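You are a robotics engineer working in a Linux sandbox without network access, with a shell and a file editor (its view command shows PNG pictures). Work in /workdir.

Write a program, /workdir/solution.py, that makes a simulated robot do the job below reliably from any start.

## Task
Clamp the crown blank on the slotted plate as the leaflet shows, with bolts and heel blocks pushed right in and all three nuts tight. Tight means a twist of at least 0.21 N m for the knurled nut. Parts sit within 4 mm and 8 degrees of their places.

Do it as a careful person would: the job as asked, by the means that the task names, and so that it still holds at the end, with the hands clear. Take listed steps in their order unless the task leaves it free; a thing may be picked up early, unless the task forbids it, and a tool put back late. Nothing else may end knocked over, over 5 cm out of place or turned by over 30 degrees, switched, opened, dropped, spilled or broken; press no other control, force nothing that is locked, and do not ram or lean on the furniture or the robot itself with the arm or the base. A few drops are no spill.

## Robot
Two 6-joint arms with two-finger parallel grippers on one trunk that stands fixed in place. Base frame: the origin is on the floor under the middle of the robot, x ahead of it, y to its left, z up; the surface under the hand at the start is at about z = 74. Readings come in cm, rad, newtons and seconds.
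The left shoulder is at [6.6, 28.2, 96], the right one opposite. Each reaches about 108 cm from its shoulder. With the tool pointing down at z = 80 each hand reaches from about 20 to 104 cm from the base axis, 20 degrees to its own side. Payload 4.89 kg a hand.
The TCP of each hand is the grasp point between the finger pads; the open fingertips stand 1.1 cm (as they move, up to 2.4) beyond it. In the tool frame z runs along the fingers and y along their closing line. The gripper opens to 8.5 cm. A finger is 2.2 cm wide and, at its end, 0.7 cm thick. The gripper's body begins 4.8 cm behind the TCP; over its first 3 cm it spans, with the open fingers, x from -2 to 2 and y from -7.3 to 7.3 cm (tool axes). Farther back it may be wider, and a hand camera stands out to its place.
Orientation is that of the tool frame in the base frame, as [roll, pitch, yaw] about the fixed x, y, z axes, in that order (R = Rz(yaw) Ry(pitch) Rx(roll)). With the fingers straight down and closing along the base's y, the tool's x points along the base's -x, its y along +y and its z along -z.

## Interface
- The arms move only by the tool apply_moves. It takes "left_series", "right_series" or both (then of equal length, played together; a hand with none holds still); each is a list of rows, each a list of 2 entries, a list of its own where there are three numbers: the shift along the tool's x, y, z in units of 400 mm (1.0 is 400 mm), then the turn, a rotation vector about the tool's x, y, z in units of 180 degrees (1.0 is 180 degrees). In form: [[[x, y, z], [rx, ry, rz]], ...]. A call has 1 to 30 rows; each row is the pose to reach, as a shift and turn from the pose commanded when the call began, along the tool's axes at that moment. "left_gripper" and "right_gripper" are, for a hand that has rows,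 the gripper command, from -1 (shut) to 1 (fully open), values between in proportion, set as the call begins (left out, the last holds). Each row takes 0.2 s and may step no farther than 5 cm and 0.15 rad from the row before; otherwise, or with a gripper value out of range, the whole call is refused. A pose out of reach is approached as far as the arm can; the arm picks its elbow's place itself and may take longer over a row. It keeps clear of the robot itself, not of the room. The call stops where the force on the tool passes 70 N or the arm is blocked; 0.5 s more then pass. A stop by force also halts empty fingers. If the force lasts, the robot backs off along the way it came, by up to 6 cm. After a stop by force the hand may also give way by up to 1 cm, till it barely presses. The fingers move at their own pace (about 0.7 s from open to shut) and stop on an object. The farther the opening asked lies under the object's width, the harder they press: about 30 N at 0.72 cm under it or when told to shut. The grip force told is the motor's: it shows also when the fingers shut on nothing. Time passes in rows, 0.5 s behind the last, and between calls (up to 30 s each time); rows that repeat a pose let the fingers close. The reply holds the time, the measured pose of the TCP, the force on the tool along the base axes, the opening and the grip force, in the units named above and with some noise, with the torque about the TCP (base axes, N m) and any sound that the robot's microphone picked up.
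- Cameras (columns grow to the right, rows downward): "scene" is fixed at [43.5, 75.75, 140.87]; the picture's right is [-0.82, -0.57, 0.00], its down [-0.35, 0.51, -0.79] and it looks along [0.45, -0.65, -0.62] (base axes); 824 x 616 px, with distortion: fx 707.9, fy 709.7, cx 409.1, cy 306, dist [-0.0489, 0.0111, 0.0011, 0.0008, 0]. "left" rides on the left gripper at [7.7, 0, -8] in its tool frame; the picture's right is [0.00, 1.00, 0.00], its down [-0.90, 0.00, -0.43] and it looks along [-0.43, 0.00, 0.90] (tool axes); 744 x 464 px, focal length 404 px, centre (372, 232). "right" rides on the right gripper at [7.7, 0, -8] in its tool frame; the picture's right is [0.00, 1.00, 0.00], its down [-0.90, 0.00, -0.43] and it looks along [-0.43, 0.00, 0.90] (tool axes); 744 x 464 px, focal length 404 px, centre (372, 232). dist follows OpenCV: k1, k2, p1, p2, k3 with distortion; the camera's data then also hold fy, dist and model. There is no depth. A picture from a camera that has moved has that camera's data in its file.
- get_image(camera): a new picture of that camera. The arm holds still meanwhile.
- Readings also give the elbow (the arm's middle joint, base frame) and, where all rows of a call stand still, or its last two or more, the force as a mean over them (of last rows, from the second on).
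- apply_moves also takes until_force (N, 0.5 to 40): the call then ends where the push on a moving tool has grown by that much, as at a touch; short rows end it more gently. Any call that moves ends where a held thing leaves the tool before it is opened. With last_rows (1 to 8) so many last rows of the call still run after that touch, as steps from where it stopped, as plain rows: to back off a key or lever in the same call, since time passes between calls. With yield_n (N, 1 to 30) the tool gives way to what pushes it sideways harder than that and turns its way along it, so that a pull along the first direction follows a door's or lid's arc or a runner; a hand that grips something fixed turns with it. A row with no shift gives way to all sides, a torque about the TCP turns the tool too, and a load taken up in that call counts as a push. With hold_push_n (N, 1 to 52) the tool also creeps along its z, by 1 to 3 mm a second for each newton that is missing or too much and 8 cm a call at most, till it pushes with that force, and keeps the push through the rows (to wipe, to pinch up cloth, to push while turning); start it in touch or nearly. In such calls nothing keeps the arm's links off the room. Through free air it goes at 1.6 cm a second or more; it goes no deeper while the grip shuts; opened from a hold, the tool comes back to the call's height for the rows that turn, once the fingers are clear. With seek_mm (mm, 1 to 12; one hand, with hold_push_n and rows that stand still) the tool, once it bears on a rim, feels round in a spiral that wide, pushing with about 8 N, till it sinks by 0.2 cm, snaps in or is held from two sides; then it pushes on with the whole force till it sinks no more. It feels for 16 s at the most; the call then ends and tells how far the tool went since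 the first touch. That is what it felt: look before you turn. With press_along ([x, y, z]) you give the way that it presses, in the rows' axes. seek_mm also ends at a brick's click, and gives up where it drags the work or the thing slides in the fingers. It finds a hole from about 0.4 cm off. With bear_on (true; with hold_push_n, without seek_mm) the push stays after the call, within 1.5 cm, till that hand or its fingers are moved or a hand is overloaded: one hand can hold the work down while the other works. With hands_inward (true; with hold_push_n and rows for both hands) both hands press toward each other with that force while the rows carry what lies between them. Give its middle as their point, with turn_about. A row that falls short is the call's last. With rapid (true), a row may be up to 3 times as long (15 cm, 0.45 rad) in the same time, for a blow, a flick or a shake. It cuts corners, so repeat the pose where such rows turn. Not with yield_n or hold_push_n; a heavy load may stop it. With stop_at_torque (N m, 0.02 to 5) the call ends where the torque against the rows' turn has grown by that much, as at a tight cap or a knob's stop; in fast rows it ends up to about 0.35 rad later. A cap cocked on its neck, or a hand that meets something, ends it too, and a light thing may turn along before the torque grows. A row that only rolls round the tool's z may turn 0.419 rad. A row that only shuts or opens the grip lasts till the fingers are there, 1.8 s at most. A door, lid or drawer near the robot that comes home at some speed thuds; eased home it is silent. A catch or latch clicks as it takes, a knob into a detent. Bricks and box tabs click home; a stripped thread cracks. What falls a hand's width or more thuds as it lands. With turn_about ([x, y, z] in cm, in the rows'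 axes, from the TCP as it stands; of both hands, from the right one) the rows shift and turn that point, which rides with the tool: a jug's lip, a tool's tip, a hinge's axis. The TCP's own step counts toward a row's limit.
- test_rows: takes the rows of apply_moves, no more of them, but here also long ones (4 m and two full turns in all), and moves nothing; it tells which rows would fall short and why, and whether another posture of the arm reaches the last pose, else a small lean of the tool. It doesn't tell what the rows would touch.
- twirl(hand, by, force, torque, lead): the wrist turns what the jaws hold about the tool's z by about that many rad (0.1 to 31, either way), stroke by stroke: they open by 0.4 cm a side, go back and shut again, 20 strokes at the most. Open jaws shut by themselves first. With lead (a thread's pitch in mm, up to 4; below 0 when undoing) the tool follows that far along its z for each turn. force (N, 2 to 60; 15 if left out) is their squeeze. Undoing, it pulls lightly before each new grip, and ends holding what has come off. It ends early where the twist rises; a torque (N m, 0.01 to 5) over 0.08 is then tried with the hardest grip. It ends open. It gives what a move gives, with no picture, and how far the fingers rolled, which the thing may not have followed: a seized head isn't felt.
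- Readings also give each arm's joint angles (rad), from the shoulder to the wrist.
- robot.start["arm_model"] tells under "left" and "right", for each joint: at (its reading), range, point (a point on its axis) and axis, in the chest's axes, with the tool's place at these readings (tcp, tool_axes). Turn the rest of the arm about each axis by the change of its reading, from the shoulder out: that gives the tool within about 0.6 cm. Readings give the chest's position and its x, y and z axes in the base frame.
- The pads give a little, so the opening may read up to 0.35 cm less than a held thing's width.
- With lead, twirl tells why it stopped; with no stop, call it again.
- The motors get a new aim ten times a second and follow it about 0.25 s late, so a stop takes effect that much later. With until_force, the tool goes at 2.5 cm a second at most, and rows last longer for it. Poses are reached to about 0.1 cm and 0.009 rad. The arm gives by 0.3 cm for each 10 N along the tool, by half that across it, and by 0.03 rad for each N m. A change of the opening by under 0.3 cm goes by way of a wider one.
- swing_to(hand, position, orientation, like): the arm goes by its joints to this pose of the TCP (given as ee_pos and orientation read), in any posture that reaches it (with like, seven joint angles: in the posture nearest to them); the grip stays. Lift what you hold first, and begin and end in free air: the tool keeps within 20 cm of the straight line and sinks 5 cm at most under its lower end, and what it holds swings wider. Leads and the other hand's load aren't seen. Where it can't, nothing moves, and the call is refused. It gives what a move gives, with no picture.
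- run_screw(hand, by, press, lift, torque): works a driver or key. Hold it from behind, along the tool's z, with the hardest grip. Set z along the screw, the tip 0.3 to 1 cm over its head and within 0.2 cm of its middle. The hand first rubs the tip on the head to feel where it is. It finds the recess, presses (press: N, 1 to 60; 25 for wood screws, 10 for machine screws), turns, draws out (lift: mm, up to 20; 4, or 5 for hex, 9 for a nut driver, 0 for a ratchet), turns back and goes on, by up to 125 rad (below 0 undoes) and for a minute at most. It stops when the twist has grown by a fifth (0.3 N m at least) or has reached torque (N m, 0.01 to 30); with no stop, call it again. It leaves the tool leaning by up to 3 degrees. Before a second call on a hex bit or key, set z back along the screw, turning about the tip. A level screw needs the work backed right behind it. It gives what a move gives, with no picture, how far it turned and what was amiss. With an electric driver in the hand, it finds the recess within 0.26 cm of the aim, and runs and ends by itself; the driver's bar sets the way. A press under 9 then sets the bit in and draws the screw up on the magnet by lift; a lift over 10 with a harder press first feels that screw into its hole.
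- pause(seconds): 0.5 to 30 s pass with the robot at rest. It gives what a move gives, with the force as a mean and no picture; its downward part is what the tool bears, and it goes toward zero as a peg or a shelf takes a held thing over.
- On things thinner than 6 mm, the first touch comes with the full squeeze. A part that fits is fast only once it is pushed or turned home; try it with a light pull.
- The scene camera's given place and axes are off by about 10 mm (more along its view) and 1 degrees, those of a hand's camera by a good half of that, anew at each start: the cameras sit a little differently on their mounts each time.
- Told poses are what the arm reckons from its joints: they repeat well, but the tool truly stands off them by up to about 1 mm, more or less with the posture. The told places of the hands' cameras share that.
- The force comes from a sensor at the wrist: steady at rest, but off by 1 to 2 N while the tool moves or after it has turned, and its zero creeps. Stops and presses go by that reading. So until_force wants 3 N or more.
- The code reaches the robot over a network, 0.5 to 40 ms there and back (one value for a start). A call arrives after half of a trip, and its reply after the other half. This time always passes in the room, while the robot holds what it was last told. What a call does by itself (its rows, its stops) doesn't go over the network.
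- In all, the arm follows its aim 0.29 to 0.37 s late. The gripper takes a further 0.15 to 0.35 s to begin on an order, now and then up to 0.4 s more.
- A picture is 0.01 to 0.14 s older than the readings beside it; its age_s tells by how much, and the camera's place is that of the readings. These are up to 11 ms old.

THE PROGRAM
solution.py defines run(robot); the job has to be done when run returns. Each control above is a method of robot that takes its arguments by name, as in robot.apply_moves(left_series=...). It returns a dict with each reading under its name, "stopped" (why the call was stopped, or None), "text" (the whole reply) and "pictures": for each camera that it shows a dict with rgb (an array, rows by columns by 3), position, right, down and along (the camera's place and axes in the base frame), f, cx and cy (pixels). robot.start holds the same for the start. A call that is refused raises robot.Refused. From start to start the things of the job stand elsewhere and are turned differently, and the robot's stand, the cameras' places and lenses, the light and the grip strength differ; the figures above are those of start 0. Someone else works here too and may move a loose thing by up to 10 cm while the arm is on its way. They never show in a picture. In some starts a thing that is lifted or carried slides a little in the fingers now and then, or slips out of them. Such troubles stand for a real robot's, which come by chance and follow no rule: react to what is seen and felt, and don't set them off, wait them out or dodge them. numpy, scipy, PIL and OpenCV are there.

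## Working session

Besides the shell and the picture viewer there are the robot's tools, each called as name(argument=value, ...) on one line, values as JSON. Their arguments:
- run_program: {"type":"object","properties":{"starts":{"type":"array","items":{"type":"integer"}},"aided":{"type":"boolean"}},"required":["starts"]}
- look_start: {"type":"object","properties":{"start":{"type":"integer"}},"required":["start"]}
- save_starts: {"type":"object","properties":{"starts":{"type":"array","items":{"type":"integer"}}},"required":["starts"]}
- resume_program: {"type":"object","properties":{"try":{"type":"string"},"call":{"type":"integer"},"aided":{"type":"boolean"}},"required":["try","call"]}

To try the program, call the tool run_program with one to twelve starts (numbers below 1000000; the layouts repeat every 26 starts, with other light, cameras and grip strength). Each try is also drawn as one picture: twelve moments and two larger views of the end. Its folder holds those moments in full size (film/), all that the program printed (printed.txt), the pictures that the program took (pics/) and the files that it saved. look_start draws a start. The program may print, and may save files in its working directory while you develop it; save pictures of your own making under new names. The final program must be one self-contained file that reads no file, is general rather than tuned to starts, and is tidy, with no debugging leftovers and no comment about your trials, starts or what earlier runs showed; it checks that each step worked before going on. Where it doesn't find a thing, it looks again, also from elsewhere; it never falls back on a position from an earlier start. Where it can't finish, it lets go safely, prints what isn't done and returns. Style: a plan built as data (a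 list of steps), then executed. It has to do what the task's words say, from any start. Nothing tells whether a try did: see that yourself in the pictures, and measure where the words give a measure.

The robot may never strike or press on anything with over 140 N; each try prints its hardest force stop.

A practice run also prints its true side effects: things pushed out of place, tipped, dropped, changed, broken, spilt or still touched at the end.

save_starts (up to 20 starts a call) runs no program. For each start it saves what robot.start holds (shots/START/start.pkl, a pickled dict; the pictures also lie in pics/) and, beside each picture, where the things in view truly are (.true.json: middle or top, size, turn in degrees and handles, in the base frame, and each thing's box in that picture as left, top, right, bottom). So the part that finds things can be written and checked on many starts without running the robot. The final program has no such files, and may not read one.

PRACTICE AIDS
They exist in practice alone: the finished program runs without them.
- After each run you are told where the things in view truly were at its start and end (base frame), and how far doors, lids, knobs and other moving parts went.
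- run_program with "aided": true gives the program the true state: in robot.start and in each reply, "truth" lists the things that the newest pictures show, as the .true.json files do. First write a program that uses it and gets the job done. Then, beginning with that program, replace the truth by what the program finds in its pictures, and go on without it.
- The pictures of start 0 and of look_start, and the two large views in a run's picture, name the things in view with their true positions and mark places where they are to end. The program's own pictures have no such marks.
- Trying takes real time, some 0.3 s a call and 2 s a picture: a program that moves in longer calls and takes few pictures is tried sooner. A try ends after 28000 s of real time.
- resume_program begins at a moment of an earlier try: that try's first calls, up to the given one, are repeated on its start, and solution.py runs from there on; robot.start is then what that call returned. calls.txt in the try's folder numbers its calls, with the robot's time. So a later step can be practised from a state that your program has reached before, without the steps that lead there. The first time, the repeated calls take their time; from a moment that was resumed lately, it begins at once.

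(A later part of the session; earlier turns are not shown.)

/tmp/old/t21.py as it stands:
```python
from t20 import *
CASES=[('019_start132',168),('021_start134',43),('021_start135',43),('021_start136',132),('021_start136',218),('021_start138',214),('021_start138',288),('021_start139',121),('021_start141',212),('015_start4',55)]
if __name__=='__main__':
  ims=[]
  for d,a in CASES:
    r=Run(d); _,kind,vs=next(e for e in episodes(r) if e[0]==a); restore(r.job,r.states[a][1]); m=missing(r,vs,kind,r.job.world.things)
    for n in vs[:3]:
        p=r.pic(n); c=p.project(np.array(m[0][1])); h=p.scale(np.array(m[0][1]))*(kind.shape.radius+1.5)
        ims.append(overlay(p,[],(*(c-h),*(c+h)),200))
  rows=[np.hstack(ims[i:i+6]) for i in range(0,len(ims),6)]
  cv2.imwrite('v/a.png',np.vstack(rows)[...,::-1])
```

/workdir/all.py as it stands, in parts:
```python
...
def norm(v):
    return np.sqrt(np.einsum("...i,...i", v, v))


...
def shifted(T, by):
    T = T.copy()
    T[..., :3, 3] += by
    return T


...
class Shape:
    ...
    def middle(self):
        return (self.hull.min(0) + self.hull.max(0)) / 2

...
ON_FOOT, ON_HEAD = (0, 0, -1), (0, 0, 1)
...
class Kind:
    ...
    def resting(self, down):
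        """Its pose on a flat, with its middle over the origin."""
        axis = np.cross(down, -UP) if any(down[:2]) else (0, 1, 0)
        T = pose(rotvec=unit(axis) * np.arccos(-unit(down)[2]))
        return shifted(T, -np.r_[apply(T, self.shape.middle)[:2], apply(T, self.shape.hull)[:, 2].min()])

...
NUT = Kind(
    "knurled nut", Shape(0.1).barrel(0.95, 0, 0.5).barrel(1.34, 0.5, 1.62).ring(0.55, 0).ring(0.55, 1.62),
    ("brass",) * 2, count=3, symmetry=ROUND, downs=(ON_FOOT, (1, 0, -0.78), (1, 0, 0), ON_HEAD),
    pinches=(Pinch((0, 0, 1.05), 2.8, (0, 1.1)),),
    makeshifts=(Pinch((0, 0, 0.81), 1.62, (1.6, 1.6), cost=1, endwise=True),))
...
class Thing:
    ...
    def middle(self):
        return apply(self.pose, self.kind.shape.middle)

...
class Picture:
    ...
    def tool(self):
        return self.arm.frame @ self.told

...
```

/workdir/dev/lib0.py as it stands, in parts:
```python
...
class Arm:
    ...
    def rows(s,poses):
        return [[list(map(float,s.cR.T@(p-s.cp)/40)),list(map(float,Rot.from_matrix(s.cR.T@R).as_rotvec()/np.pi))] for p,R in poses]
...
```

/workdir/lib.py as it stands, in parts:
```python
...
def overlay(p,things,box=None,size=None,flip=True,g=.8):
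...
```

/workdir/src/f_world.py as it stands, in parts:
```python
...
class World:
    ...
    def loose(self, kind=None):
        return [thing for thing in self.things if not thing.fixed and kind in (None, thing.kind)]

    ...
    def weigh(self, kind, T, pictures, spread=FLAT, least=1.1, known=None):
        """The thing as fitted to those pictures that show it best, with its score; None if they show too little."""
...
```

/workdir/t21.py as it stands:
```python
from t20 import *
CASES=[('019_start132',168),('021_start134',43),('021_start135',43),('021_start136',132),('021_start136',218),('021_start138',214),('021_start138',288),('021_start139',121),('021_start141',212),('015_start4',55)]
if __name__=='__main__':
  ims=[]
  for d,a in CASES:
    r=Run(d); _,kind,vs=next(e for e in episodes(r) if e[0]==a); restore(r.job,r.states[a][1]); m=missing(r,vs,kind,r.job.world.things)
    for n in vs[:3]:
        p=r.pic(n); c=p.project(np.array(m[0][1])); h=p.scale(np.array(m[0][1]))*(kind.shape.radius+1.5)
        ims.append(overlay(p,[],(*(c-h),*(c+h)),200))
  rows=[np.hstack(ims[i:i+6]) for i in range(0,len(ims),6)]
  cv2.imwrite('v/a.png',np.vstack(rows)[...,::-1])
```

run_program(starts=[257,234,283,238,243,235], aided=true)

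```text
start 257: the program ran to its end; ended at 1867 s after 664 calls; force stops 0; side effects: none; picture: runs/026_start257/film.png
truly, at the start (base frame, cm): crown blank middle [81.8, -27.2, 75.9], turned -101.0 degrees; rest button middle [99.3, -43.9, 75.1], turned 173.0 degrees; tee bolt middle [98.7, 10.6, 77.9], turned 18.0 degrees; heel block middle [86.1, 15.8, 76.2], turned -10.0 degrees; strap clamp middle [72.4, 8.0, 74.7], turned 179.0 degrees; clamp washer middle [95.2, -23.4, 76.0], turned -77.0 degrees; rest button middle [78.0, -19.9, 75.1], turned 93.0 degrees; tee bolt middle [94.5, 20.4, 77.9], turned -19.0 degrees; heel block middle [90.9, 8.9, 76.2], turned 13.0 degrees; strap clamp middle [75.0, 18.4, 74.7], turned -153.0 degrees; clamp washer middle [96.4, -28.5, 76.0], turned -77.0 degrees; rest button middle [90.6, -40.6, 75.1], turned 141.0 degrees; tee bolt middle [91.1, 15.5, 77.9], turned 39.0 degrees; heel block middle [89.1, 21.9, 76.2], turned -8.0 degrees; strap clamp middle [83.0, 25.5, 74.7], turned 140.0 degrees; clamp washer middle [97.5, -33.5, 76.0], turned -77.0 degrees
truly, at the end (base frame, cm): crown blank middle [88.0, -6.0, 79.8], turned -86.0 degrees; tee bolt middle [82.4, -6.0, 79.1], turned 0.0 degrees; heel block middle [80.1, -6.0, 77.4], turned 0.0 degrees; strap clamp middle [78.5, 10.8, 74.7], turned 17.0 degrees; clamp washer middle [95.0, -14.6, 75.4], turned 144.0 degrees; rest button middle [86.5, -3.3, 76.8], turned 49.0 degrees; tee bolt middle [90.8, -10.8, 79.1], turned -60.0 degrees; heel block middle [92.0, -12.8, 77.4], turned -60.0 degrees; strap clamp middle [82.0, -5.9, 80.2], turned 180.0 degrees; clamp washer middle [75.5, 10.6, 75.1], turned 59.0 degrees; rest button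 middle [86.4, -8.7, 76.8], turned -169.0 degrees; tee bolt middle [90.8, -1.1, 79.2], turned -120.0 degrees; heel block middle [92.0, 0.9, 77.4], turned 60.0 degrees; strap clamp middle [91.0, -0.7, 80.2], turned 60.0 degrees; clamp washer middle [95.7, -12.6, 76.4], turned 38.0 degrees; knurled nut middle [77.5, -36.4, 74.8], turned -96.0 degrees

start 234: the program ran to its end; ended at 1430 s after 857 calls; force stops 0; side effects: fx nut0 on the floor; picture: runs/026_start234/film.png
truly, at the start (base frame, cm): crown blank middle [79.1, -5.6, 75.9], turned 169.0 degrees; rest button middle [67.2, -10.2, 75.1], turned 113.0 degrees; tee bolt middle [93.6, 27.5, 77.9], turned -13.0 degrees; heel block middle [72.8, 16.9, 76.2], turned 15.0 degrees; strap clamp middle [72.0, 29.0, 74.7], turned 92.0 degrees; clamp washer middle [93.3, -9.1, 76.0], turned -81.0 degrees; rest button middle [67.1, 0.2, 75.1], turned -38.0 degrees; tee bolt middle [87.6, 39.4, 77.9], turned 4.0 degrees; heel block middle [85.5, 27.9, 76.2], turned 13.0 degrees; strap clamp middle [78.6, 39.7, 74.7], turned -149.0 degrees; clamp washer middle [94.1, -14.2, 76.0], turned -81.0 degrees; rest button middle [79.2, 2.2, 76.3], turned -18.0 degrees; tee bolt middle [105.1, 39.8, 77.9], turned -19.0 degrees; heel block middle [86.6, 34.9, 76.2], turned -5.0 degrees; strap clamp middle [70.6, 38.6, 74.7], turned 15.0 degrees; clamp washer middle [95.0, -19.3, 76.0], turned -81.0 degrees
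truly, at the end (base frame, cm): crown blank middle [88.0, 9.0, 79.8], turned -176.0 degrees; tee bolt middle [90.8, 13.9, 79.1], turned 58.0 degrees; heel block middle [80.1, 9.0, 77.4], turned 0.0 degrees; strap clamp middle [81.9, 9.0, 80.2], turned -180.0 degrees; clamp washer middle [82.4, 9.0, 81.1], turned -27.0 degrees; rest button middle [86.4, 6.3, 76.8], turned 34.0 degrees; tee bolt middle [90.8, 4.1, 79.1], turned -63.0 degrees; heel block middle [92.0, 15.9, 77.4], turned 60.0 degrees; strap clamp middle [91.0, 14.2, 80.2], turned 59.0 degrees; clamp washer middle [90.8, 4.0, 81.1], turned -53.0 degrees; tee bolt middle [82.4, 9.0, 79.1], turned 0.0 degrees; heel block middle [92.0, 2.0, 77.4], turned -60.0 degrees; strap clamp middle [91.1, 3.7, 80.2], turned -60.0 degrees; clamp washer middle [90.8, 13.8, 81.1], turned -65.0 degrees; knurled nut middle [90.8, 13.9, 82.9], turned 54.0 degrees; knurled nut middle [90.8, 4.1, 82.9], turned -123.0 degrees

start 283: the program ran to its end; ended at 1168 s after 590 calls; force stops 0; side effects: fx nut2 on the floor; picture: runs/026_start283/film.png
truly, at the start (base frame, cm): crown blank middle [81.8, -27.2, 75.9], turned -101.0 degrees; rest button middle [99.3, -43.9, 75.1], turned 173.0 degrees; tee bolt middle [98.7, 10.6, 77.9], turned 18.0 degrees; heel block middle [86.1, 15.8, 76.2], turned -10.0 degrees; strap clamp middle [72.4, 8.0, 74.7], turned 179.0 degrees; clamp washer middle [95.2, -23.4, 76.0], turned -77.0 degrees; rest button middle [78.0, -19.9, 75.1], turned 93.0 degrees; tee bolt middle [94.5, 20.4, 77.9], turned -19.0 degrees; heel block middle [90.9, 8.9, 76.2], turned 13.0 degrees; strap clamp middle [75.0, 18.4, 74.7], turned -153.0 degrees; clamp washer middle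 [96.4, -28.5, 76.0], turned -77.0 degrees; rest button middle [90.6, -40.6, 75.1], turned 141.0 degrees; tee bolt middle [91.1, 15.5, 77.9], turned 39.0 degrees; heel block middle [89.1, 21.9, 76.2], turned -8.0 degrees; strap clamp middle [83.0, 25.5, 74.7], turned 140.0 degrees; clamp washer middle [97.5, -33.5, 76.0], turned -77.0 degrees
truly, at the end (base frame, cm): crown blank middle [88.0, -6.0, 79.8], turned -86.0 degrees; tee bolt middle [82.4, -6.0, 79.2], turned 0.0 degrees; heel block middle [92.0, 0.9, 77.4], turned 59.0 degrees; strap clamp middle [91.0, -11.3, 80.2], turned -60.0 degrees; clamp washer middle [90.8, -10.9, 81.1], turned -45.0 degrees; tee bolt middle [90.8, -10.9, 79.1], turned -62.0 degrees; heel block middle [92.0, -12.9, 77.4], turned -60.0 degrees; strap clamp middle [82.0, -6.0, 80.2], turned -179.0 degrees; clamp washer middle [82.4, -6.0, 81.1], turned 46.0 degrees; rest button middle [86.4, -8.7, 76.8], turned -161.0 degrees; tee bolt middle [90.8, -1.1, 79.1], turned -122.0 degrees; heel block middle [80.1, -6.0, 77.4], turned 0.0 degrees; strap clamp middle [91.0, -0.8, 80.2], turned 59.0 degrees; clamp washer middle [90.8, -1.2, 81.1], turned -42.0 degrees; knurled nut middle [90.8, -10.9, 82.9], turned -116.0 degrees; knurled nut middle [90.8, -1.1, 82.9], turned 97.0 degrees

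start 238: the program ran to its end; ended at 1056 s after 442 calls; force stops 0; side effects: none; picture: runs/026_start238/film.png
truly, at the start (base frame, cm): crown blank middle [76.8, -33.3, 75.9], turned -82.0 degrees; rest button middle [62.3, -24.8, 75.1], turned 164.0 degrees; tee bolt middle [94.6, -2.7, 77.9], turned -30.0 degrees; heel block middle [83.3, 3.6, 76.2], turned 3.0 degrees; strap clamp middle [71.1, 3.5, 74.7], turned -13.0 degrees; clamp washer middle [101.0, -19.9, 76.0], turned -100.0 degrees; rest button middle [62.3, -20.3, 75.1], turned 42.0 degrees; tee bolt middle [83.6, 20.1, 77.9], turned 2.0 degrees; heel block middle [83.5, 13.4, 76.2], turned 33.0 degrees; strap clamp middle [73.9, 10.7, 74.7], turned -148.0 degrees; clamp washer middle [100.1, -25.0, 76.0], turned -100.0 degrees; rest button middle [61.3, -28.9, 75.1], turned 15.0 degrees; tee bolt middle [88.8, 19.7, 77.9], turned -16.0 degrees; heel block middle [71.6, 22.5, 76.2], turned 21.0 degrees; strap clamp middle [65.0, 23.2, 74.7], turned 45.0 degrees; clamp washer middle [99.2, -30.1, 76.0], turned -100.0 degrees
truly, at the end (base frame, cm): crown blank middle [83.0, -11.0, 79.8], turned -68.0 degrees; tee bolt middle [85.8, -15.9, 79.2], turned -60.0 degrees; heel block middle [86.9, -17.9, 77.4], turned -60.0 degrees; strap clamp middle [86.0, -5.8, 80.2], turned 60.0 degrees; clamp washer middle [85.8, -6.1, 81.1], turned -87.0 degrees; rest button middle [81.5, -13.7, 76.8], turned 77.0 degrees; tee bolt middle [85.8, -6.2, 79.1], turned 60.0 degrees; heel block middle [75.1, -11.0, 77.4], turned 0.0 degrees; strap clamp middle [76.9, -11.0, 80.2], turned 180.0 degrees; clamp washer middle [85.8, -15.8, 81.1], turned -106.0 degrees; tee bolt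 middle [77.4, -11.0, 79.1], turned 0.0 degrees; heel block middle [87.0, -4.2, 77.4], turned 60.0 degrees; strap clamp middle [86.0, -16.2, 80.2], turned -60.0 degrees; clamp washer middle [97.7, -24.5, 75.9], turned -141.0 degrees; knurled nut middle [89.7, -41.9, 74.8], turned 81.0 degrees; knurled nut middle [86.7, -34.6, 74.8], turned 165.0 degrees

start 243: the program ran to its end; ended at 1378 s after 552 calls; force stops 0; side effects: none; picture: runs/026_start243/film.png
truly, at the start (base frame, cm): crown blank middle [78.1, -12.9, 75.9], turned 111.0 degrees; rest button middle [67.0, -20.2, 75.1], turned -1.0 degrees; tee bolt middle [83.4, 23.2, 77.9], turned 32.0 degrees; heel block middle [74.1, 28.4, 76.2], turned -6.0 degrees; strap clamp middle [73.8, 21.4, 74.7], turned -5.0 degrees; clamp washer middle [92.4, -11.6, 76.0], turned -83.0 degrees; rest button middle [95.0, -5.1, 75.1], turned 96.0 degrees; tee bolt middle [87.1, 38.2, 77.9], turned -19.0 degrees; heel block middle [77.4, 35.7, 76.2], turned -17.0 degrees; strap clamp middle [65.9, 26.0, 74.7], turned 135.0 degrees; clamp washer middle [93.1, -16.8, 76.0], turned -83.0 degrees; rest button middle [95.0, -1.2, 75.1], turned 174.0 degrees; tee bolt middle [78.4, 31.2, 77.9], turned -16.0 degrees; heel block middle [83.3, 30.9, 76.2], turned 23.0 degrees; strap clamp middle [64.9, 35.6, 74.7], turned 175.0 degrees; clamp washer middle [93.7, -21.9, 76.0], turned -83.0 degrees
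truly, at the end (base frame, cm): crown blank middle [83.0, 9.0, 79.8], turned 126.0 degrees; tee bolt middle [77.4, 9.0, 79.2], turned 0.0 degrees; heel block middle [87.0, 2.2, 77.4], turned -60.0 degrees; strap clamp middle [86.0, 3.8, 80.2], turned -60.0 degrees; clamp washer middle [85.8, 4.2, 81.1], turned -76.0 degrees; rest button middle [81.4, 6.3, 76.8], turned 124.0 degrees; tee bolt middle [85.8, 13.9, 79.1], turned 60.0 degrees; heel block middle [75.1, 9.0, 77.4], turned 0.0 degrees; strap clamp middle [76.9, 9.0, 80.2], turned 180.0 degrees; clamp washer middle [87.5, 2.3, 81.1], turned 88.0 degrees; tee bolt middle [85.8, 4.2, 79.1], turned -60.0 degrees; heel block middle [86.9, 15.9, 77.4], turned 60.0 degrees; strap clamp middle [86.0, 14.3, 80.2], turned 60.0 degrees; clamp washer middle [85.7, 13.9, 81.1], turned -145.0 degrees; knurled nut middle [77.2, -22.8, 74.8], turned -137.0 degrees; knurled nut middle [88.0, -35.3, 74.8], turned 107.0 degrees

start 235: the program ran to its end; ended at 883 s after 477 calls; force stops 0; side effects: none; picture: runs/026_start235/film.png
truly, at the start (base frame, cm): crown blank middle [77.0, -15.7, 75.9], turned -70.0 degrees; rest button middle [94.8, -26.7, 75.1], turned 81.0 degrees; tee bolt middle [96.4, 13.8, 77.9], turned 30.0 degrees; heel block middle [70.3, 15.4, 76.2], turned -6.0 degrees; strap clamp middle [64.0, 19.1, 74.7], turned -86.0 degrees; clamp washer middle [93.3, -9.6, 76.0], turned -77.0 degrees; rest button middle [99.3, -26.3, 75.1], turned 72.0 degrees; tee bolt middle [94.9, 24.9, 77.9], turned 30.0 degrees; heel block middle [73.7, 22.3, 76.2], turned -39.0 degrees; strap clamp middle [68.1, 30.2, 74.7], turned -154.0 degrees; clamp washer middle [94.5, -14.7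, 76.0], turned -77.0 degrees; rest button middle [67.1, -34.1, 75.1], turned 53.0 degrees; tee bolt middle [84.7, 30.7, 77.9], turned 16.0 degrees; heel block middle [77.9, 37.6, 76.2], turned 87.0 degrees; strap clamp middle [66.5, 40.1, 74.7], turned -138.0 degrees; clamp washer middle [95.7, -19.7, 76.0], turned -77.0 degrees
truly, at the end (base frame, cm): crown blank middle [83.0, 4.0, 79.8], turned -55.0 degrees; tee bolt middle [77.3, 4.0, 79.2], turned 178.0 degrees; heel block middle [87.0, -2.9, 77.4], turned -60.0 degrees; strap clamp middle [86.0, -1.2, 80.2], turned -60.0 degrees; clamp washer middle [77.3, 3.9, 81.1], turned 20.0 degrees; rest button middle [81.5, 1.3, 76.8], turned 123.0 degrees; tee bolt middle [85.8, 8.8, 79.2], turned 60.0 degrees; heel block middle [87.0, 10.9, 77.4], turned 60.0 degrees; strap clamp middle [86.0, 9.1, 80.2], turned 58.0 degrees; tee bolt middle [85.8, -0.9, 79.1], turned -62.0 degrees; heel block middle [75.0, 4.0, 77.4], turned 0.0 degrees; strap clamp middle [76.9, 3.9, 80.2], turned 180.0 degrees; clamp washer middle [85.8, -0.9, 81.1], turned -25.0 degrees; knurled nut middle [85.8, 8.8, 82.1], turned -158.0 degrees; knurled nut middle [85.8, -0.9, 82.9], turned 114.0 degrees; knurled nut middle [77.3, 4.0, 82.9], turned 122.0 degrees
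```

```bash
cd /workdir; for s in 257 238 243; do echo "=== $s"; awk '/seat the washer/{f=1} f' runs/026_start$s/out.txt | grep -v -E "feel|== let go|in_hand|== seat" | cut -c1-190 | uniq | head -70; done
```

```text
=== 257
[325 739]  plan washer R cost 0.8 tilt(7,7) from [ 96.5 -28.5  76. ] to [ 90.9 -10.9  81.6] 1s
[327 743]   confirm True 0.88 d [ 0.01 -0.03 -0.  ] err[ 0.06 -0.01 -0.01]
[339 760]   confirm True 0.86 d [-0.05 -0.03  0.  ] err[ 0.15 -0.04 -0.01]
[339 760]  plan washer R cost 1.1 tilt(14,14) from [ 97.6 -33.6  76. ] to [90.9 -1.2 81.6] 0s
[341 763]   confirm True 0.89 d [-0.   -0.04 -0.  ] err[ 0.06 -0.1  -0.01]
[347 774] DROP washer [ 93.  -13.5  87.5]
seat the washer of the left slot: slipped
[358 789]  stock 0s {'washer': np.int64(1)} ['washer [ 95.5 -23.4  76. ] 0.52']
[358 789]  stock 4s {'washer': np.int64(1)} ['washer [ 95.5 -23.4  76. ] 0.52']
[358 789]  aslant 97s 0 ['[ 95.5 -23.4  76. ] 0 0.52', '[ 97.9 -27.2  75.1] 67 0.67']
[358 789]  aslant 58s 0 ['[ 95.5 -23.4  76. ] 0 0.52', '[ 97.9 -27.2  75.1] 67 0.67']
[358 789]  aslant 49s 0 ['[ 95.5 -23.4  76. ] 0 0.52', '[ 97.9 -27.2  75.1] 67 0.67']
[358 789]  plan washer R cost 1.2 tilt(14,14) from [ 95.5 -23.4  76. ] to [90.9 -1.2 81.6] 0s
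[360 822]   confirm True 0.86 d [0.12 0.11 0.  ] err[ 0.46  0.16 -0.01]
[366 832] DROP washer [91.3 -4.9 87.7]
seat the washer of the left slot: slipped
[377 847]  stock 0s {'washer': 2} []
[377 847]  stock 2s {'washer': np.int64(1)} []
[377 847]  aslant 84s 1 []
[377 847]  aslant 71s 1 []
[377 847]  aslant 56s 1 []
[389 888]  stock 1s {'washer': np.int64(1)} []
[395 899]  stock 0s {'washer': np.int64(1)} []
[395 899]  stock 2s {} []
[395 899]  plan washer R cost 5.8 tilt(14,14) from [ 93.4 -15.1  75.4] to [90.9 -1.2 81.6] 45s
[397 934]   confirm True 0.00 d [0. 0. 0.] err[ 0.04 -0.07 -0.01] tilt180
seat the washer of the left slot: the washer has slid in the fingers
[415 966]  stock 0s {'washer': np.int64(1)} []
[415 966]  stock 1s {'washer': np.int64(1)} []
[415 966]  aslant 22s 0 ['[78.7 10.7 75.6] 171 0.77']
[415 966]  plan washer~ L cost 0.7 tilt(0,0) from [78.7 10.7 75.6] to [75.6 10.7 75.8] 65s
[418 1004]   confirm True 0.75 d [-0. -0. -0.] err[ 0.17  0.   -0.01]
[428 1023]  stock 0s {'washer': np.int64(1)} []
[428 1023]  stock 2s {'washer': np.int64(1)} []
[428 1023]  aslant 37s 1 []
[428 1023]  aslant 25s 1 []
[428 1023]  aslant 12s 1 []
[440 1064]  stock 1s {'washer': np.int64(1)} []
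[446 1075]  stock 0s {'washer': np.int64(1)} []
[446 1075]  stock 4s {'washer': np.int64(1)} []
[446 1075]  aslant 84s 1 []
[446 1075]  aslant 76s 1 []
[446 1075]  aslant 87s 1 []
[459 1120]  stock 1s {'washer': np.int64(1)} []
[465 1131]  stock 0s {'washer': np.int64(1)} []
[465 1131]  stock 1s {'washer': np.int64(1)} []
[465 1131]  aslant 29s 1 []
[465 1131]  aslant 18s 1 []
[465 1131]  aslant 34s 1 []
[465 1131]  plan washer~ R cost 8.9 tilt(12,12) from [94.4 -9.7 77.2] to [ 95.6 -12.4  76.9] 55s
[467 1164]   confirm True 0.92 d [-0.07 -0.06 -0.  ] err[ 0.06 -0.12  0.05] tilt180
[477 1184]  stock 0s {'washer': 2} []
[477 1184]  stock 4s {'washer': np.int64(1)} []
[477 1184]  aslant 121s 1 []
[477 1184]  aslant 75s 1 []
[477 1184]  aslant 51s 1 []
[489 1227]  stock 1s {'washer': np.int64(1)} []
[495 1238]  stock 0s {'washer': np.int64(1)} []
[495 1238]  stock 3s {'washer': np.int64(1)} []
[495 1238]  aslant 70s 1 []
[495 1238]  aslant 80s 1 []
[495 1238]  aslant 43s 1 []
[508 1284]  stock 1s {'washer': np.int64(1)} []
[514 1295]  stock 0s {'washer': np.int64(1)} []
[514 1295]  stock 3s {'washer': np.int64(1)} []
[514 1295]  aslant 47s 1 []
[514 1295]  aslant 66s 1 []
[514 1295]  aslant 60s 1 []
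[514 1295]  plan washer* R cost 11.3 tilt(7,7) from [ 93.7 -15.1  75.4] to [75.5 12.  74. ] 30s
[517 1334]   confirm True 0.00 d [0. 0. 0.] err[ 0.23  0.03 -0.01] tilt180
=== 238
[249 506]  plan washer R cost 1.1 tilt(14,14) from [ 99.3 -30.3  76.1] to [ 85.9 -16.   81.7] 1s
[251 510]   confirm True 0.88 d [-0.08  0.07 -0.  ] err[ 0.02 -0.11  0.1 ]
[257 521] DROP washer [ 93.4 -24.6  84.5]
seat the washer of the right slot: slipped
[268 536]  stock 0s {} []
[268 536]  plan washer R cost 1.3 tilt(14,14) from [100.2 -25.1  76.1] to [ 85.9 -16.   81.7] 1s
[270 540]   confirm True 0.87 d [-0.06 -0.02 -0.  ] err[-0.   -0.11  0.1 ]
[282 560]   confirm True 0.77 d [-0.04  0.07  0.  ] err[ 0.03 -0.13  0.1 ]
[282 560]  plan washer R cost 1.1 tilt(14,14) from [ 99.4 -30.2  76.1] to [85.9 -6.3 81.7] 0s
[284 563]   confirm True 0.87 d [-0.05  0.02 -0.  ] err[ 0.02 -0.1   0.1 ]
[290 575] DROP washer [ 89.3 -13.1  85.9]
seat the washer of the left slot: slipped
[301 590]  stock 0s {'washer': np.int64(1)} []
[301 590]  stock 4s {'washer': np.int64(1)} []
[301 590]  aslant 97s 1 []
[301 590]  aslant 77s 1 []
[301 590]  aslant 69s 1 []
[313 632]  stock 1s {'washer': np.int64(1)} []
[319 642]  stock 0s {'washer': np.int64(1)} []
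[319 642]  stock 4s {'washer': np.int64(1)} []
[319 642]  aslant 101s 1 []
[319 642]  aslant 76s 1 []
[319 642]  aslant 60s 1 []
[332 688]  stock 1s {'washer': np.int64(1)} []
[339 701]  stock 0s {'washer': np.int64(1)} []
[339 701]  stock 2s {'washer': np.int64(1)} []
[339 701]  aslant 42s 1 []
[339 701]  aslant 28s 1 []
[339 701]  aslant 58s 1 []
[339 701]  plan washer R cost 1.6 tilt(14,14) from [101.1 -20.   76.1] to [85.9 -6.3 81.7] 0s
[341 736]   confirm True 0.89 d [-0.01  0.04 -0.  ] err[ 0.05 -0.03  0.1 ]
[353 755]   confirm True 0.87 d [0.03 0.03 0.  ] err[ 0.1  -0.13  0.1 ]
[359 764]  stock 0s {'washer': 1} []
[359 764]  stock 3s {'washer': 1} []
[359 764]  aslant 84s 1 []
[359 764]  aslant 80s 1 []
[359 764]  aslant 50s 1 []
[371 805]  stock 1s {'washer': 1} []
[377 817]  stock 0s {'washer': 1} []
[377 817]  stock 3s {'washer': 1} []
[377 817]  aslant 92s 1 []
[377 817]  aslant 83s 1 []
[377 817]  aslant 76s 1 []
[390 861]  stock 1s {'washer': 1} []
[396 873]  stock 1s {'washer': 1} []
[396 873]  stock 4s {'washer': 1} []
[396 873]  aslant 94s 1 []
[396 873]  aslant 91s 1 []
[396 873]  aslant 85s 1 []
seat the washer of the near slot: no washer is to be found
[404 915]  stock 0s {'washer': 1} []
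[404 915]  stock 4s {'washer': 1} []
[404 915]  aslant 92s 1 []
[404 915]  aslant 48s 1 []
[404 915]  aslant 60s 1 []
[416 956]  stock 0s {'washer': 1} []
[422 967]  stock 0s {'washer': 1} []
[422 967]  stock 3s {'washer': 1} []
[422 967]  aslant 77s 1 []
[422 967]  aslant 48s 1 []
[422 967]  aslant 58s 1 []
[435 1013]  stock 1s {'washer': 1} []
[441 1023]  stock 0s {'washer': 1} []
[441 1023]  stock 2s {'washer': 1} []
[441 1023]  aslant 75s 1 []
[441 1023]  aslant 50s 1 []
[441 1023]  aslant 56s 1 []
[442 1056] end
=== 243
[223 416]  plan washer R cost 1.3 tilt(7,7) from [ 93.1 -16.9  75.9] to [85.8  4.1 81.5] 1s
[226 424]   confirm True 0.88 d [ 0.05  0.03 -0.  ] err[ 0.   -0.04 -0.07]
[232 435] DROP washer [86.8  0.4 86.9]
seat the washer of the right slot: slipped
[243 450]  stock 0s {} []
[243 450]  plan washer R cost 1.0 tilt(7,7) from [ 93.7 -22.   75.9] to [85.8  4.1 81.5] 4s
[245 457]   confirm True 0.88 d [ 0.03  0.01 -0.  ] err[ 0.05 -0.11 -0.07]
[251 468] DROP washer [85.6  3.9 87.9]
seat the washer of the right slot: slipped
[262 482]  stock 0s {} []
[262 482]  plan washer R cost 1.0 tilt(7,7) from [ 92.4 -11.8  75.9] to [85.8  4.1 81.5] 5s
[264 491]   confirm True 0.90 d [-0.    0.07 -0.  ] err[ 0.02 -0.08 -0.07]
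[273 508]   ! ['hold_push_n', 'seek_mm'] right joints allow a turn about the tool's z of: [3.142, -2.793]|the right tool went since the first touch: [0.23, 0.2, -1.55]|stopped in row 2 (righ
[278 513]   confirm True 0.85 d [0.04 0.09 0.  ] err[ 0.06 -0.06 -0.07]
[278 513]  plan washer L cost 4.8 tilt(-14,-14) from [88.4 -3.9 74.1] to [85.8 13.8 81.5] 24s
[281 548]   confirm True 0.89 d [ 0.02 -0.02 -0.  ] err[ 0.08 -0.09 -0.07] tilt180
[287 559] DROP washer [87.1  4.9 88.3]
seat the washer of the left slot: slipped
[298 575]  stock 0s {'washer': np.int64(1)} []
[298 575]  stock 4s {'washer': np.int64(1)} []
[298 575]  aslant 90s 1 []
[298 575]  aslant 70s 1 []
[298 575]  aslant 77s 1 []
[310 618]  stock 0s {'washer': np.int64(1)} []
[316 629]  stock 0s {'washer': np.int64(1)} []
[316 629]  stock 3s {'washer': np.int64(1)} []
[316 629]  aslant 90s 1 []
[316 629]  aslant 47s 1 []
[316 629]  aslant 68s 1 []
[329 674]  stock 1s {'washer': np.int64(1)} []
[335 684]  stock 1s {'washer': np.int64(1)} []
[335 684]  aslant 23s 1 []
[335 684]  aslant 22s 1 []
[335 684]  aslant 30s 1 []
[335 684]  plan washer* R cost 7.2 tilt(0,0) from [88.1 -8.2 74.1] to [77.  -9.  73.9] 11s
[337 717]   confirm True 0.86 d [-0.01  0.07  0.  ] err[ 0.02  0.02 -0.07] tilt180
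[349 734]   confirm True 0.93 d [ 0.05 -0.02 -0.  ] err[ 0.05 -0.02 -0.07] tilt180
[355 743]  stock 0s {'washer': np.int64(1)} []
[355 743]  stock 2s {'washer': np.int64(1)} []
[355 743]  aslant 58s 1 []
[355 743]  aslant 48s 1 []
[355 743]  aslant 40s 1 []
[367 786]  stock 1s {'washer': np.int64(1)} []
[373 797]  stock 0s {'washer': np.int64(1)} []
[373 797]  stock 3s {'washer': np.int64(1)} []
[373 797]  aslant 82s 1 []
[373 797]  aslant 65s 1 []
[373 797]  aslant 48s 1 []
[386 841]  stock 1s {'washer': np.int64(1)} []
[392 853]  stock 0s {'washer': np.int64(1)} []
[392 853]  stock 4s {'washer': np.int64(1)} []
[392 853]  aslant 91s 1 []
[392 853]  aslant 58s 1 []
[392 853]  aslant 67s 1 []
[392 853]  plan washer L cost 2.3 tilt(0,0) from [77.  -9.  74.1] to [85.8 13.8 81.5] 1s
[394 887]   confirm True 0.92 d [ 0.04 -0.03 -0.  ] err[ 0.06 -0.06 -0.07] tilt180
[400 898] DROP washer [82.9  6.1 86.6]
seat the washer of the left slot: slipped
[411 913]  stock 0s {'washer': np.int64(1)} []
[411 913]  stock 4s {'washer': np.int64(1)} []
[411 913]  aslant 92s 1 []
[411 913]  aslant 87s 1 []
[411 913]  aslant 80s 1 []
[423 954]  stock 0s {'washer': np.int64(1)} []
[429 964]  stock 0s {'washer': np.int64(1)} []
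[429 964]  stock 4s {'washer': np.int64(1)} []
[429 964]  aslant 80s 1 []
[429 964]  aslant 46s 1 []
[429 964]  aslant 42s 1 []
[442 1009]  stock 1s {'washer': np.int64(1)} []
```

```bash
cd /workdir && awk '/seat the knurled/{f=1} f' runs/026_start235/out.txt | grep -v -E "== let go" | cut -c1-190 | head -70; grep -c DROP runs/026_*/out.txt
```

```text
[310 603] == seat the knurled nut of the right slot
[310 603]  plan knurled nut R cost 0.4 tilt(7,7) from [ 63.2 -29.4  74.8] to [85.8 -1.  82. ] 0s
[312 607]   confirm True 0.87 d [ 0.08  0.06 -0.  ] 
[314 611]   feel -0.06 e [ 0.08  0.02 -0.06] F [-0.2  0.1  0.3] 
[316 614]   feel 0.01 e [-0.05  0.02 -0.01] F [ 0.1  0.1 -1.5] 
[318 618]   in_hand 0.06 0.86 d [-0.06 -0.    0.  ] ry 0.00 
[320 622]   feel 0.36 e [0.04 0.02 0.36] F [-0.1 -0.3  0.2] hit
[321 624] stroke r 1.50 done 1.50   tw 0.18 sq 29.70 F [-0.9 -3.2 -1.9] tilt 7
[325 628]   confirm True 0.82 d [ 0.09  0.02 -0.  ] 
[325 628] == seat the knurled nut of the left slot
[325 628]  plan knurled nut L cost 0.5 tilt(0,0) from [ 64.6 -15.1  74.8] to [85.8  8.7 82. ] 0s
[328 637]   confirm True 0.89 d [ 0.16 -0.06 -0.  ] 
[330 641]   feel -0.03 e [-0.04 -0.05 -0.03] F [-0.1 -0.2  0.4] 
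[332 644]   feel -0.01 e [0.01 0.09 0.01] F [ 0.1  0.1 -0.9] 
[334 646] DROP knurled nut [ 67.3 -12.2  85.8]
seat the knurled nut of the left slot: slipped
[339 652] == seat the knurled nut of the left slot
[345 660]  stock 0s {} []
[345 660]  plan knurled nut L cost 0.2 tilt(0,0) from [ 60.7 -16.5  74.8] to [85.8  8.7 82. ] 0s
[347 664]   confirm True 0.57 d [-0.17  0.05 -0.  ] 
[349 668]   feel -0.03 e [ 0.05  0.01 -0.03] F [ 0.1  0.4 -0.1] 
[351 671]   feel 0.06 e [-0.07  0.03 -0.06] F [-0.4 -0.1 -1. ] 
[353 675]   in_hand 0.05 0.47 d [ 0.05 -0.    0.01] ry -0.00 
[355 678]   feel 1.32 e [-0.05 -0.    1.32] F [ 0.  -0.3  0.9] hit
[356 687]   ! ['hold_push_n', 'seek_mm'] left joints allow a turn about the tool's z of: [3.84, -2.269]|the left tool went since the first touch: [-0.31, -0.35, -1.79]|stopped in row 2 (left
[357 688]   feel -0.06 e [ 0.03 -0.05 -0.06] F [ 0.   0.3 -0.9] 
[358 690] stroke l 1.50 done 1.50   tw 0.09 sq 29.60 F [ 1.7  4.3 -3. ] tilt 1
[362 693]   confirm True 0.36 d [-0.01 -0.07  0.  ] 
[362 693] == seat the knurled nut of the near slot
[362 693]  plan knurled nut R cost 0.5 tilt(0,0) from [ 76.9 -26.8  74.8] to [77.4  3.9 82. ] 0s
[365 700]   confirm True 0.85 d [-0.03  0.1   0.  ] 
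[367 704]   feel 0.04 e [0.04 0.02 0.04] F [-0.2 -0.1  0. ] 
[369 708]   feel 0.01 e [-0.02 -0.01 -0.01] F [ 0.3  0.1 -1.2] 
[371 710]   ! [] right joints allow a turn about the tool's z of: [3.142, -2.793]|heard: thud
[371 710] DROP knurled nut [ 77.  -15.2  86.4]
seat the knurled nut of the near slot: slipped
[376 716] == seat the knurled nut of the near slot
[382 724]  stock 1s {} []
[382 724]  plan knurled nut R cost 0.2 tilt(0,0) from [ 78.8 -24.1  74.8] to [77.4  3.9 82. ] 0s
[384 729]   confirm True 0.58 d [-0.13 -0.   -0.  ] 
[386 733]   feel 0.01 e [0.06 0.05 0.01] F [ 0.   0.1 -0.1] 
[388 736]   feel -0.01 e [-0.   -0.01  0.01] F [ 0.  -0.5 -1.3] 
[390 739]   ! [] right joints allow a turn about the tool's z of: [3.316, -2.793]|heard: thud
[390 739] DROP knurled nut [ 78.  -10.1  86.9]
seat the knurled nut of the near slot: slipped
[395 744] == seat the knurled nut of the near slot
[401 753]  stock 1s {} []
[401 753]  plan knurled nut R cost 0.2 tilt(0,0) from [ 82.2 -27.2  74.8] to [77.4  3.9 82. ] 0s
[403 758]   confirm True 0.87 d [-0.06  0.13  0.  ] 
[405 762]   feel 0.01 e [-0.01 -0.    0.01] F [0.1 0.2 0.4] 
[407 765]   feel 0.01 e [-0.01 -0.01 -0.01] F [ 0.   0.  -1.2] 
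[409 768] DROP knurled nut [79.1 -7.8 87.1]
seat the knurled nut of the near slot: slipped
[414 774] == seat the knurled nut of the near slot
[420 783]  stock 0s {'knurled nut': 1} []
[420 783]  stock 0s {'knurled nut': 1} []
[420 783]  aslant 0s 1 []
[420 783]  aslant 0s 1 []
[420 783]  aslant 0s 1 []
[432 796]  stock 1s {} ['knurled nut [ 86.6 -37.9  74.8] 0.72']
[432 796]  plan knurled nut* R cost 6.9 tilt(-47,43) from [ 86.6 -37.9  74.8] to [ 73.2 -13.7  75.3] 2s
[434 803]   confirm True 0.69 d [-0.09  0.14 -0.  ] 
[436 807]   feel -0.01 e [ 0.05  0.01 -0.01] F [0.2 0.1 0.1] 
[438 810]   feel 0.06 e [ 0.01 -0.   -0.06] F [-0.6 -0.3 -1. ] 
[440 815]   in_hand 0.01 0.63 d [ 0.01 -0.01 -0.  ] ry 0.00 
[442 819]   feel 0.37 e [-0.02  0.02  0.37] F [ 0.2 -0.1  0.6] hit
[446 823]   confirm True 0.62 d [-0.06 -0.26  0.19] 
[446 823] == seat the knurled nut of the near slot
[446 823]  plan knurled nut* R cost 10.5 tilt(34,-56) from [ 73.9 -13.8  75.5] to [ 66.5 -16.5  74. ] 1s
[449 834]   confirm True 0.77 d [-0.07 -0.01  0.  ] 
runs/026_start234/out.txt:7
runs/026_start235/out.txt:5
runs/026_start238/out.txt:2
runs/026_start243/out.txt:4
runs/026_start257/out.txt:2
runs/026_start283/out.txt:5
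```

```bash
cd /workdir; cat > t32.py <<'EOF'
from t24 import *
r=Run('026_start235'); j=r.job; rows=[]
for ns,c,a in (((341,343,345),347,345),((378,380,382),384,382)):
    pics=[r.pic(n) for n in ns]; pc=r.pic(c); w=j.world
    t=min(w.loose(NUT),key=lambda t:norm(t.middle-pc.tool[:3,3]))
    for down in (ON_FOOT,ON_HEAD):
        T=shifted(NUT.resting(down),np.r_[t.middle[:2],w.table]); s=w.weigh(NUT,T,pics); s2=w.weigh(NUT,T,[pc],least=.25)
        print(down,s.middle,s.score,s2.score)
        rows.append(np.hstack([overlay(p,[s],s,250) for p in pics]+[overlay(pc,[s2],s2,250)]))
cv2.imwrite('v/a.png',np.vstack(rows)[...,::-1])
EOF
python3 t32.py; grep -h -B6 "slipped out" runs/0*/out.txt | grep -E "plan|slipped out|left the tool" | cut -c1-200 | grep -v "^seat" | head -60
```

```text
(0, 0, -1) [ 60.73 -16.5   74.8 ] 0.6186277643113313 0.4385949558769364
(0, 0, 1) [ 60.75 -16.55  74.8 ] 0.6588787113313271 0.591786434001565
(0, 0, -1) [ 78.79 -24.08  74.8 ] 0.562240200525533 0.5282440057600266
(0, 0, 1) [ 78.86 -24.07  74.8 ] 0.6540772565819538 0.6033381906741858
[30 42]  plan rest button R cost 0.5 tilt(0,0) from [ 67.  -34.1  75.1] to [81.4  6.7 76.1] 1s
[37 76]   ! [] right joints allow a turn about the tool's z of: [1.745, -4.189]|stopped in row 18 (right hand): the held thing left the tool; the commanded pose is now the measured one
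[132 245]  plan heel block R cost 0.7 tilt(0,0) from [75.  10.2 76.1] to [86.9 -7.9 75.2] 0s
[140 262]   ! [] right joints allow a turn about the tool's z of: [2.618, -3.316]|stopped in row 7 (right hand): the held thing left the tool; the commanded pose is now the measured one
[188 340]   ! [] left joints allow a turn about the tool's z of: [4.189, -1.745]|stopped in row 1 (left hand): the held thing left the tool; the commanded pose is now the measured one
let go: the part slipped out of the fingers
[166 313]  plan heel block L cost 0.3 tilt(0,0) from [94.2 34.6 76.2] to [75.1 -0.9 75.3] 0s
[173 327]   ! [] left joints allow a turn about the tool's z of: [3.316, -2.618]|stopped in row 12 (left hand): the held thing left the tool; the commanded pose is now the measured one
[44 95]  plan rest button R cost 0.2 tilt(0,0) from [ 62.2 -24.8  75.1] to [ 81.4 -13.6  76.2] 0s
[51 109]   ! [] right joints allow a turn about the tool's z of: [3.491, -2.443]|stopped in row 8 (right hand): the held thing left the tool; the commanded pose is now the measured one
[277 512]  plan knurled nut R cost 0.3 tilt(0,0) from [ 65.8 -24.5  74.8] to [85.8 -5.8 82.1] 0s
[284 525]   ! [] right joints allow a turn about the tool's z of: [3.142, -2.793]|stopped in row 8 (right hand): the held thing left the tool; the commanded pose is now the measured one
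[294 538]  plan knurled nut R cost 0.3 tilt(0,0) from [ 75.2 -23.8  74.8] to [85.8 -5.8 82.1] 0s
[301 552]   ! [] right joints allow a turn about the tool's z of: [3.316, -2.793]|stopped in row 9 (right hand): the held thing left the tool; the commanded pose is now the measured one
[293 517]  plan knurled nut R cost 0.5 tilt(0,0) from [ 81.  -34.1  74.8] to [77.3  3.9 82. ] 0s
[301 533]   ! [] right joints allow a turn about the tool's z of: [3.142, -2.793]|stopped in row 7 (right hand): the held thing left the tool; the commanded pose is now the measured one
[174 322]  plan heel block L cost 0.8 tilt(0,0) from [80.5 25.6 76.1] to [86.9  6.  75.2] 0s
[182 340]   ! [] left joints allow a turn about the tool's z of: [3.491, -2.443]|stopped in row 7 (left hand): the held thing left the tool; the commanded pose is now the measured one
[252 468]  plan strap clamp L cost 0.8 tilt(0,0) from [68.5 42.  74.7] to [77.4 -0.9 79.5] 0s
[259 484]   ! [] left joints allow a turn about the tool's z of: [3.84, -2.094]|stopped in row 7 (left hand): the held thing left the tool; the commanded pose is now the measured one
[354 650]  plan strap clamp* L cost 11.4 tilt(41,-49) from [77.9 24.2 75.2] to [68.4 18.  74. ] 15s
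[361 683]   ! [] left joints allow a turn about the tool's z of: [1.745, -4.189]|stopped in row 12 (left hand): the held thing left the tool; the commanded pose is now the measured one
[428 791]  plan knurled nut R cost 0.2 tilt(0,0) from [ 68.8 -31.4  74.8] to [ 85.8 -11.   82.1] 0s
[435 804]   ! [] right joints allow a turn about the tool's z of: [2.967, -2.967]|stopped in row 4 (right hand): the held thing left the tool; the commanded pose is now the measured one
[494 898]  plan knurled nut R cost 5.1 tilt(41,-49) from [ 67.8 -36.   75.4] to [77.4 -6.2 82.1] 0s
[501 913]   ! [] right joints allow a turn about the tool's z of: [2.618, -3.316]|heard: thud|stopped in row 14 (right hand): the held thing left the tool; the commanded pose is now the measured one
[132 237]  plan crown blank R cost 0.2 tilt(0,0) from [ 76.9 -33.2  75.8] to [ 83.  -10.8  77.9] 0s
[139 251]   ! [] right joints allow a turn about the tool's z of: [2.967, -2.967]|stopped in row 8 (right hand): the held thing left the tool; the commanded pose is now the measured one
[293 592]  plan tee bolt* L cost 7.7 tilt(-52,42) from [83.5 28.4 74.6] to [63.5 -4.5 73.9] 7s
[301 618]   ! [] left joints allow a turn about the tool's z of: [4.014, -1.92]|stopped in row 8 (left hand): the held thing left the tool; the commanded pose is now the measured one
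[410 831]  plan tee bolt* L cost 6.7 tilt(-47,49) from [66.   0.5 74.8] to [63.5 -4.5 73.9] 8s
[417 853]   ! [] left joints allow a turn about the tool's z of: [4.189, -1.745]|stopped in row 7 (left hand): the held thing left the tool; the commanded pose is now the measured one
[93 178]  plan crown blank R cost 0.4 tilt(9,0) from [ 79.1 -16.7  76.4] to [83.1 -0.9 77.9] 0s
[100 221]   ! [] right joints allow a turn about the tool's z of: [3.316, -2.618]|stopped in row 13 (right hand): the held thing left the tool; the commanded pose is now the measured one
[148 270]  plan crown blank R cost 0.2 tilt(0,0) from [ 78.9 -22.8  75.8] to [83.  -5.9 77.9] 0s
[155 286]   ! [] right joints allow a turn about the tool's z of: [2.967, -2.967]|stopped in row 9 (right hand): the held thing left the tool; the commanded pose is now the measured one
[243 510]  plan tee bolt L cost 1.0 tilt(7,7) from [94.5 15.3 77.9] to [77.3 -5.9 75.1] 0s
[250 525]   ! [] left joints allow a turn about the tool's z of: [2.967, -2.967]|heard: thud|stopped in row 9 (left hand): the held thing left the tool; the commanded pose is now the measured one
[279 567]  plan tee bolt* L cost 7.6 tilt(-45,49) from [66.7 -4.6 74.6] to [ 63.5 -12.   73.9] 13s
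[286 598]   ! [] left joints allow a turn about the tool's z of: [2.967, -2.967]|stopped in row 21 (left hand): the held thing left the tool; the commanded pose is now the measured one
[492 996]  plan strap clamp R cost 1.3 tilt(7,7) from [74.  13.5 74.6] to [85.8 -1.1 79.4] 0s
[500 1014]   ! [] right joints allow a turn about the tool's z of: [2.618, -3.491]|stopped in row 7 (right hand): the held thing left the tool; the commanded pose is now the measured one
[72 141]  plan crown blank R cost 0.2 tilt(0,0) from [ 71.9 -20.9  75.7] to [82.9 -6.  77.9] 0s
[79 155]   ! [] right joints allow a turn about the tool's z of: [2.967, -3.142]|stopped in row 4 (right hand): the held thing left the tool; the commanded pose is now the measured one
[108 198]  plan crown blank R cost 0.2 tilt(0,0) from [ 71.4 -20.5  75.7] to [82.9 -6.  77.9] 0s
[115 213]   ! [] right joints allow a turn about the tool's z of: [3.142, -2.793]|stopped in row 3 (right hand): the held thing left the tool; the commanded pose is now the measured one
[93 166]  plan crown blank R cost 0.5 tilt(-1,7) from [ 77.7 -11.2  76.4] to [83.  4. 78.] 0s
[100 212]   ! [] right joints allow a turn about the tool's z of: [1.047, -5.061]|stopped in row 7 (right hand): the held thing left the tool; the commanded pose is now the measured one
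[179 346]  plan heel block R cost 1.0 tilt(7,7) from [80.7 12.7 76.2] to [86.8 -7.9 75.2] 1s
[187 364]   ! [] right joints allow a turn about the tool's z of: [2.793, -3.142]|stopped in row 7 (right hand): the held thing left the tool; the commanded pose is now the measured one
[217 426]  plan heel block L cost 1.8 tilt(21,21) from [88.9 13.9 76.2] to [86.8 -7.9 75.2] 2s
[224 442]   ! [] left joints allow a turn about the tool's z of: [2.793, -3.142]|heard: thud|stopped in row 13 (left hand): the held thing left the tool; the commanded pose is now the measured one
[202 449]  plan heel block R cost 3.4 tilt(-28,-28) from [86.3 15.8 76.1] to [92.1  0.8 75.2] 2s
[210 473]   ! [] right joints allow a turn about the tool's z of: [2.443, -3.491]|stopped in row 29 (right hand): the held thing left the tool; the commanded pose is now the measured one
[619 1669]  plan washer R cost 9.6 tilt(-14,-14) from [ 93.7 -15.1  75.4] to [90.9 -1.2 81.6] 42s
[624 1708]   ! [] right joints allow a turn about the tool's z of: [4.887, -1.047]|stopped in row 1 (right hand): the held thing left the tool; the commanded pose is now the measured one
```

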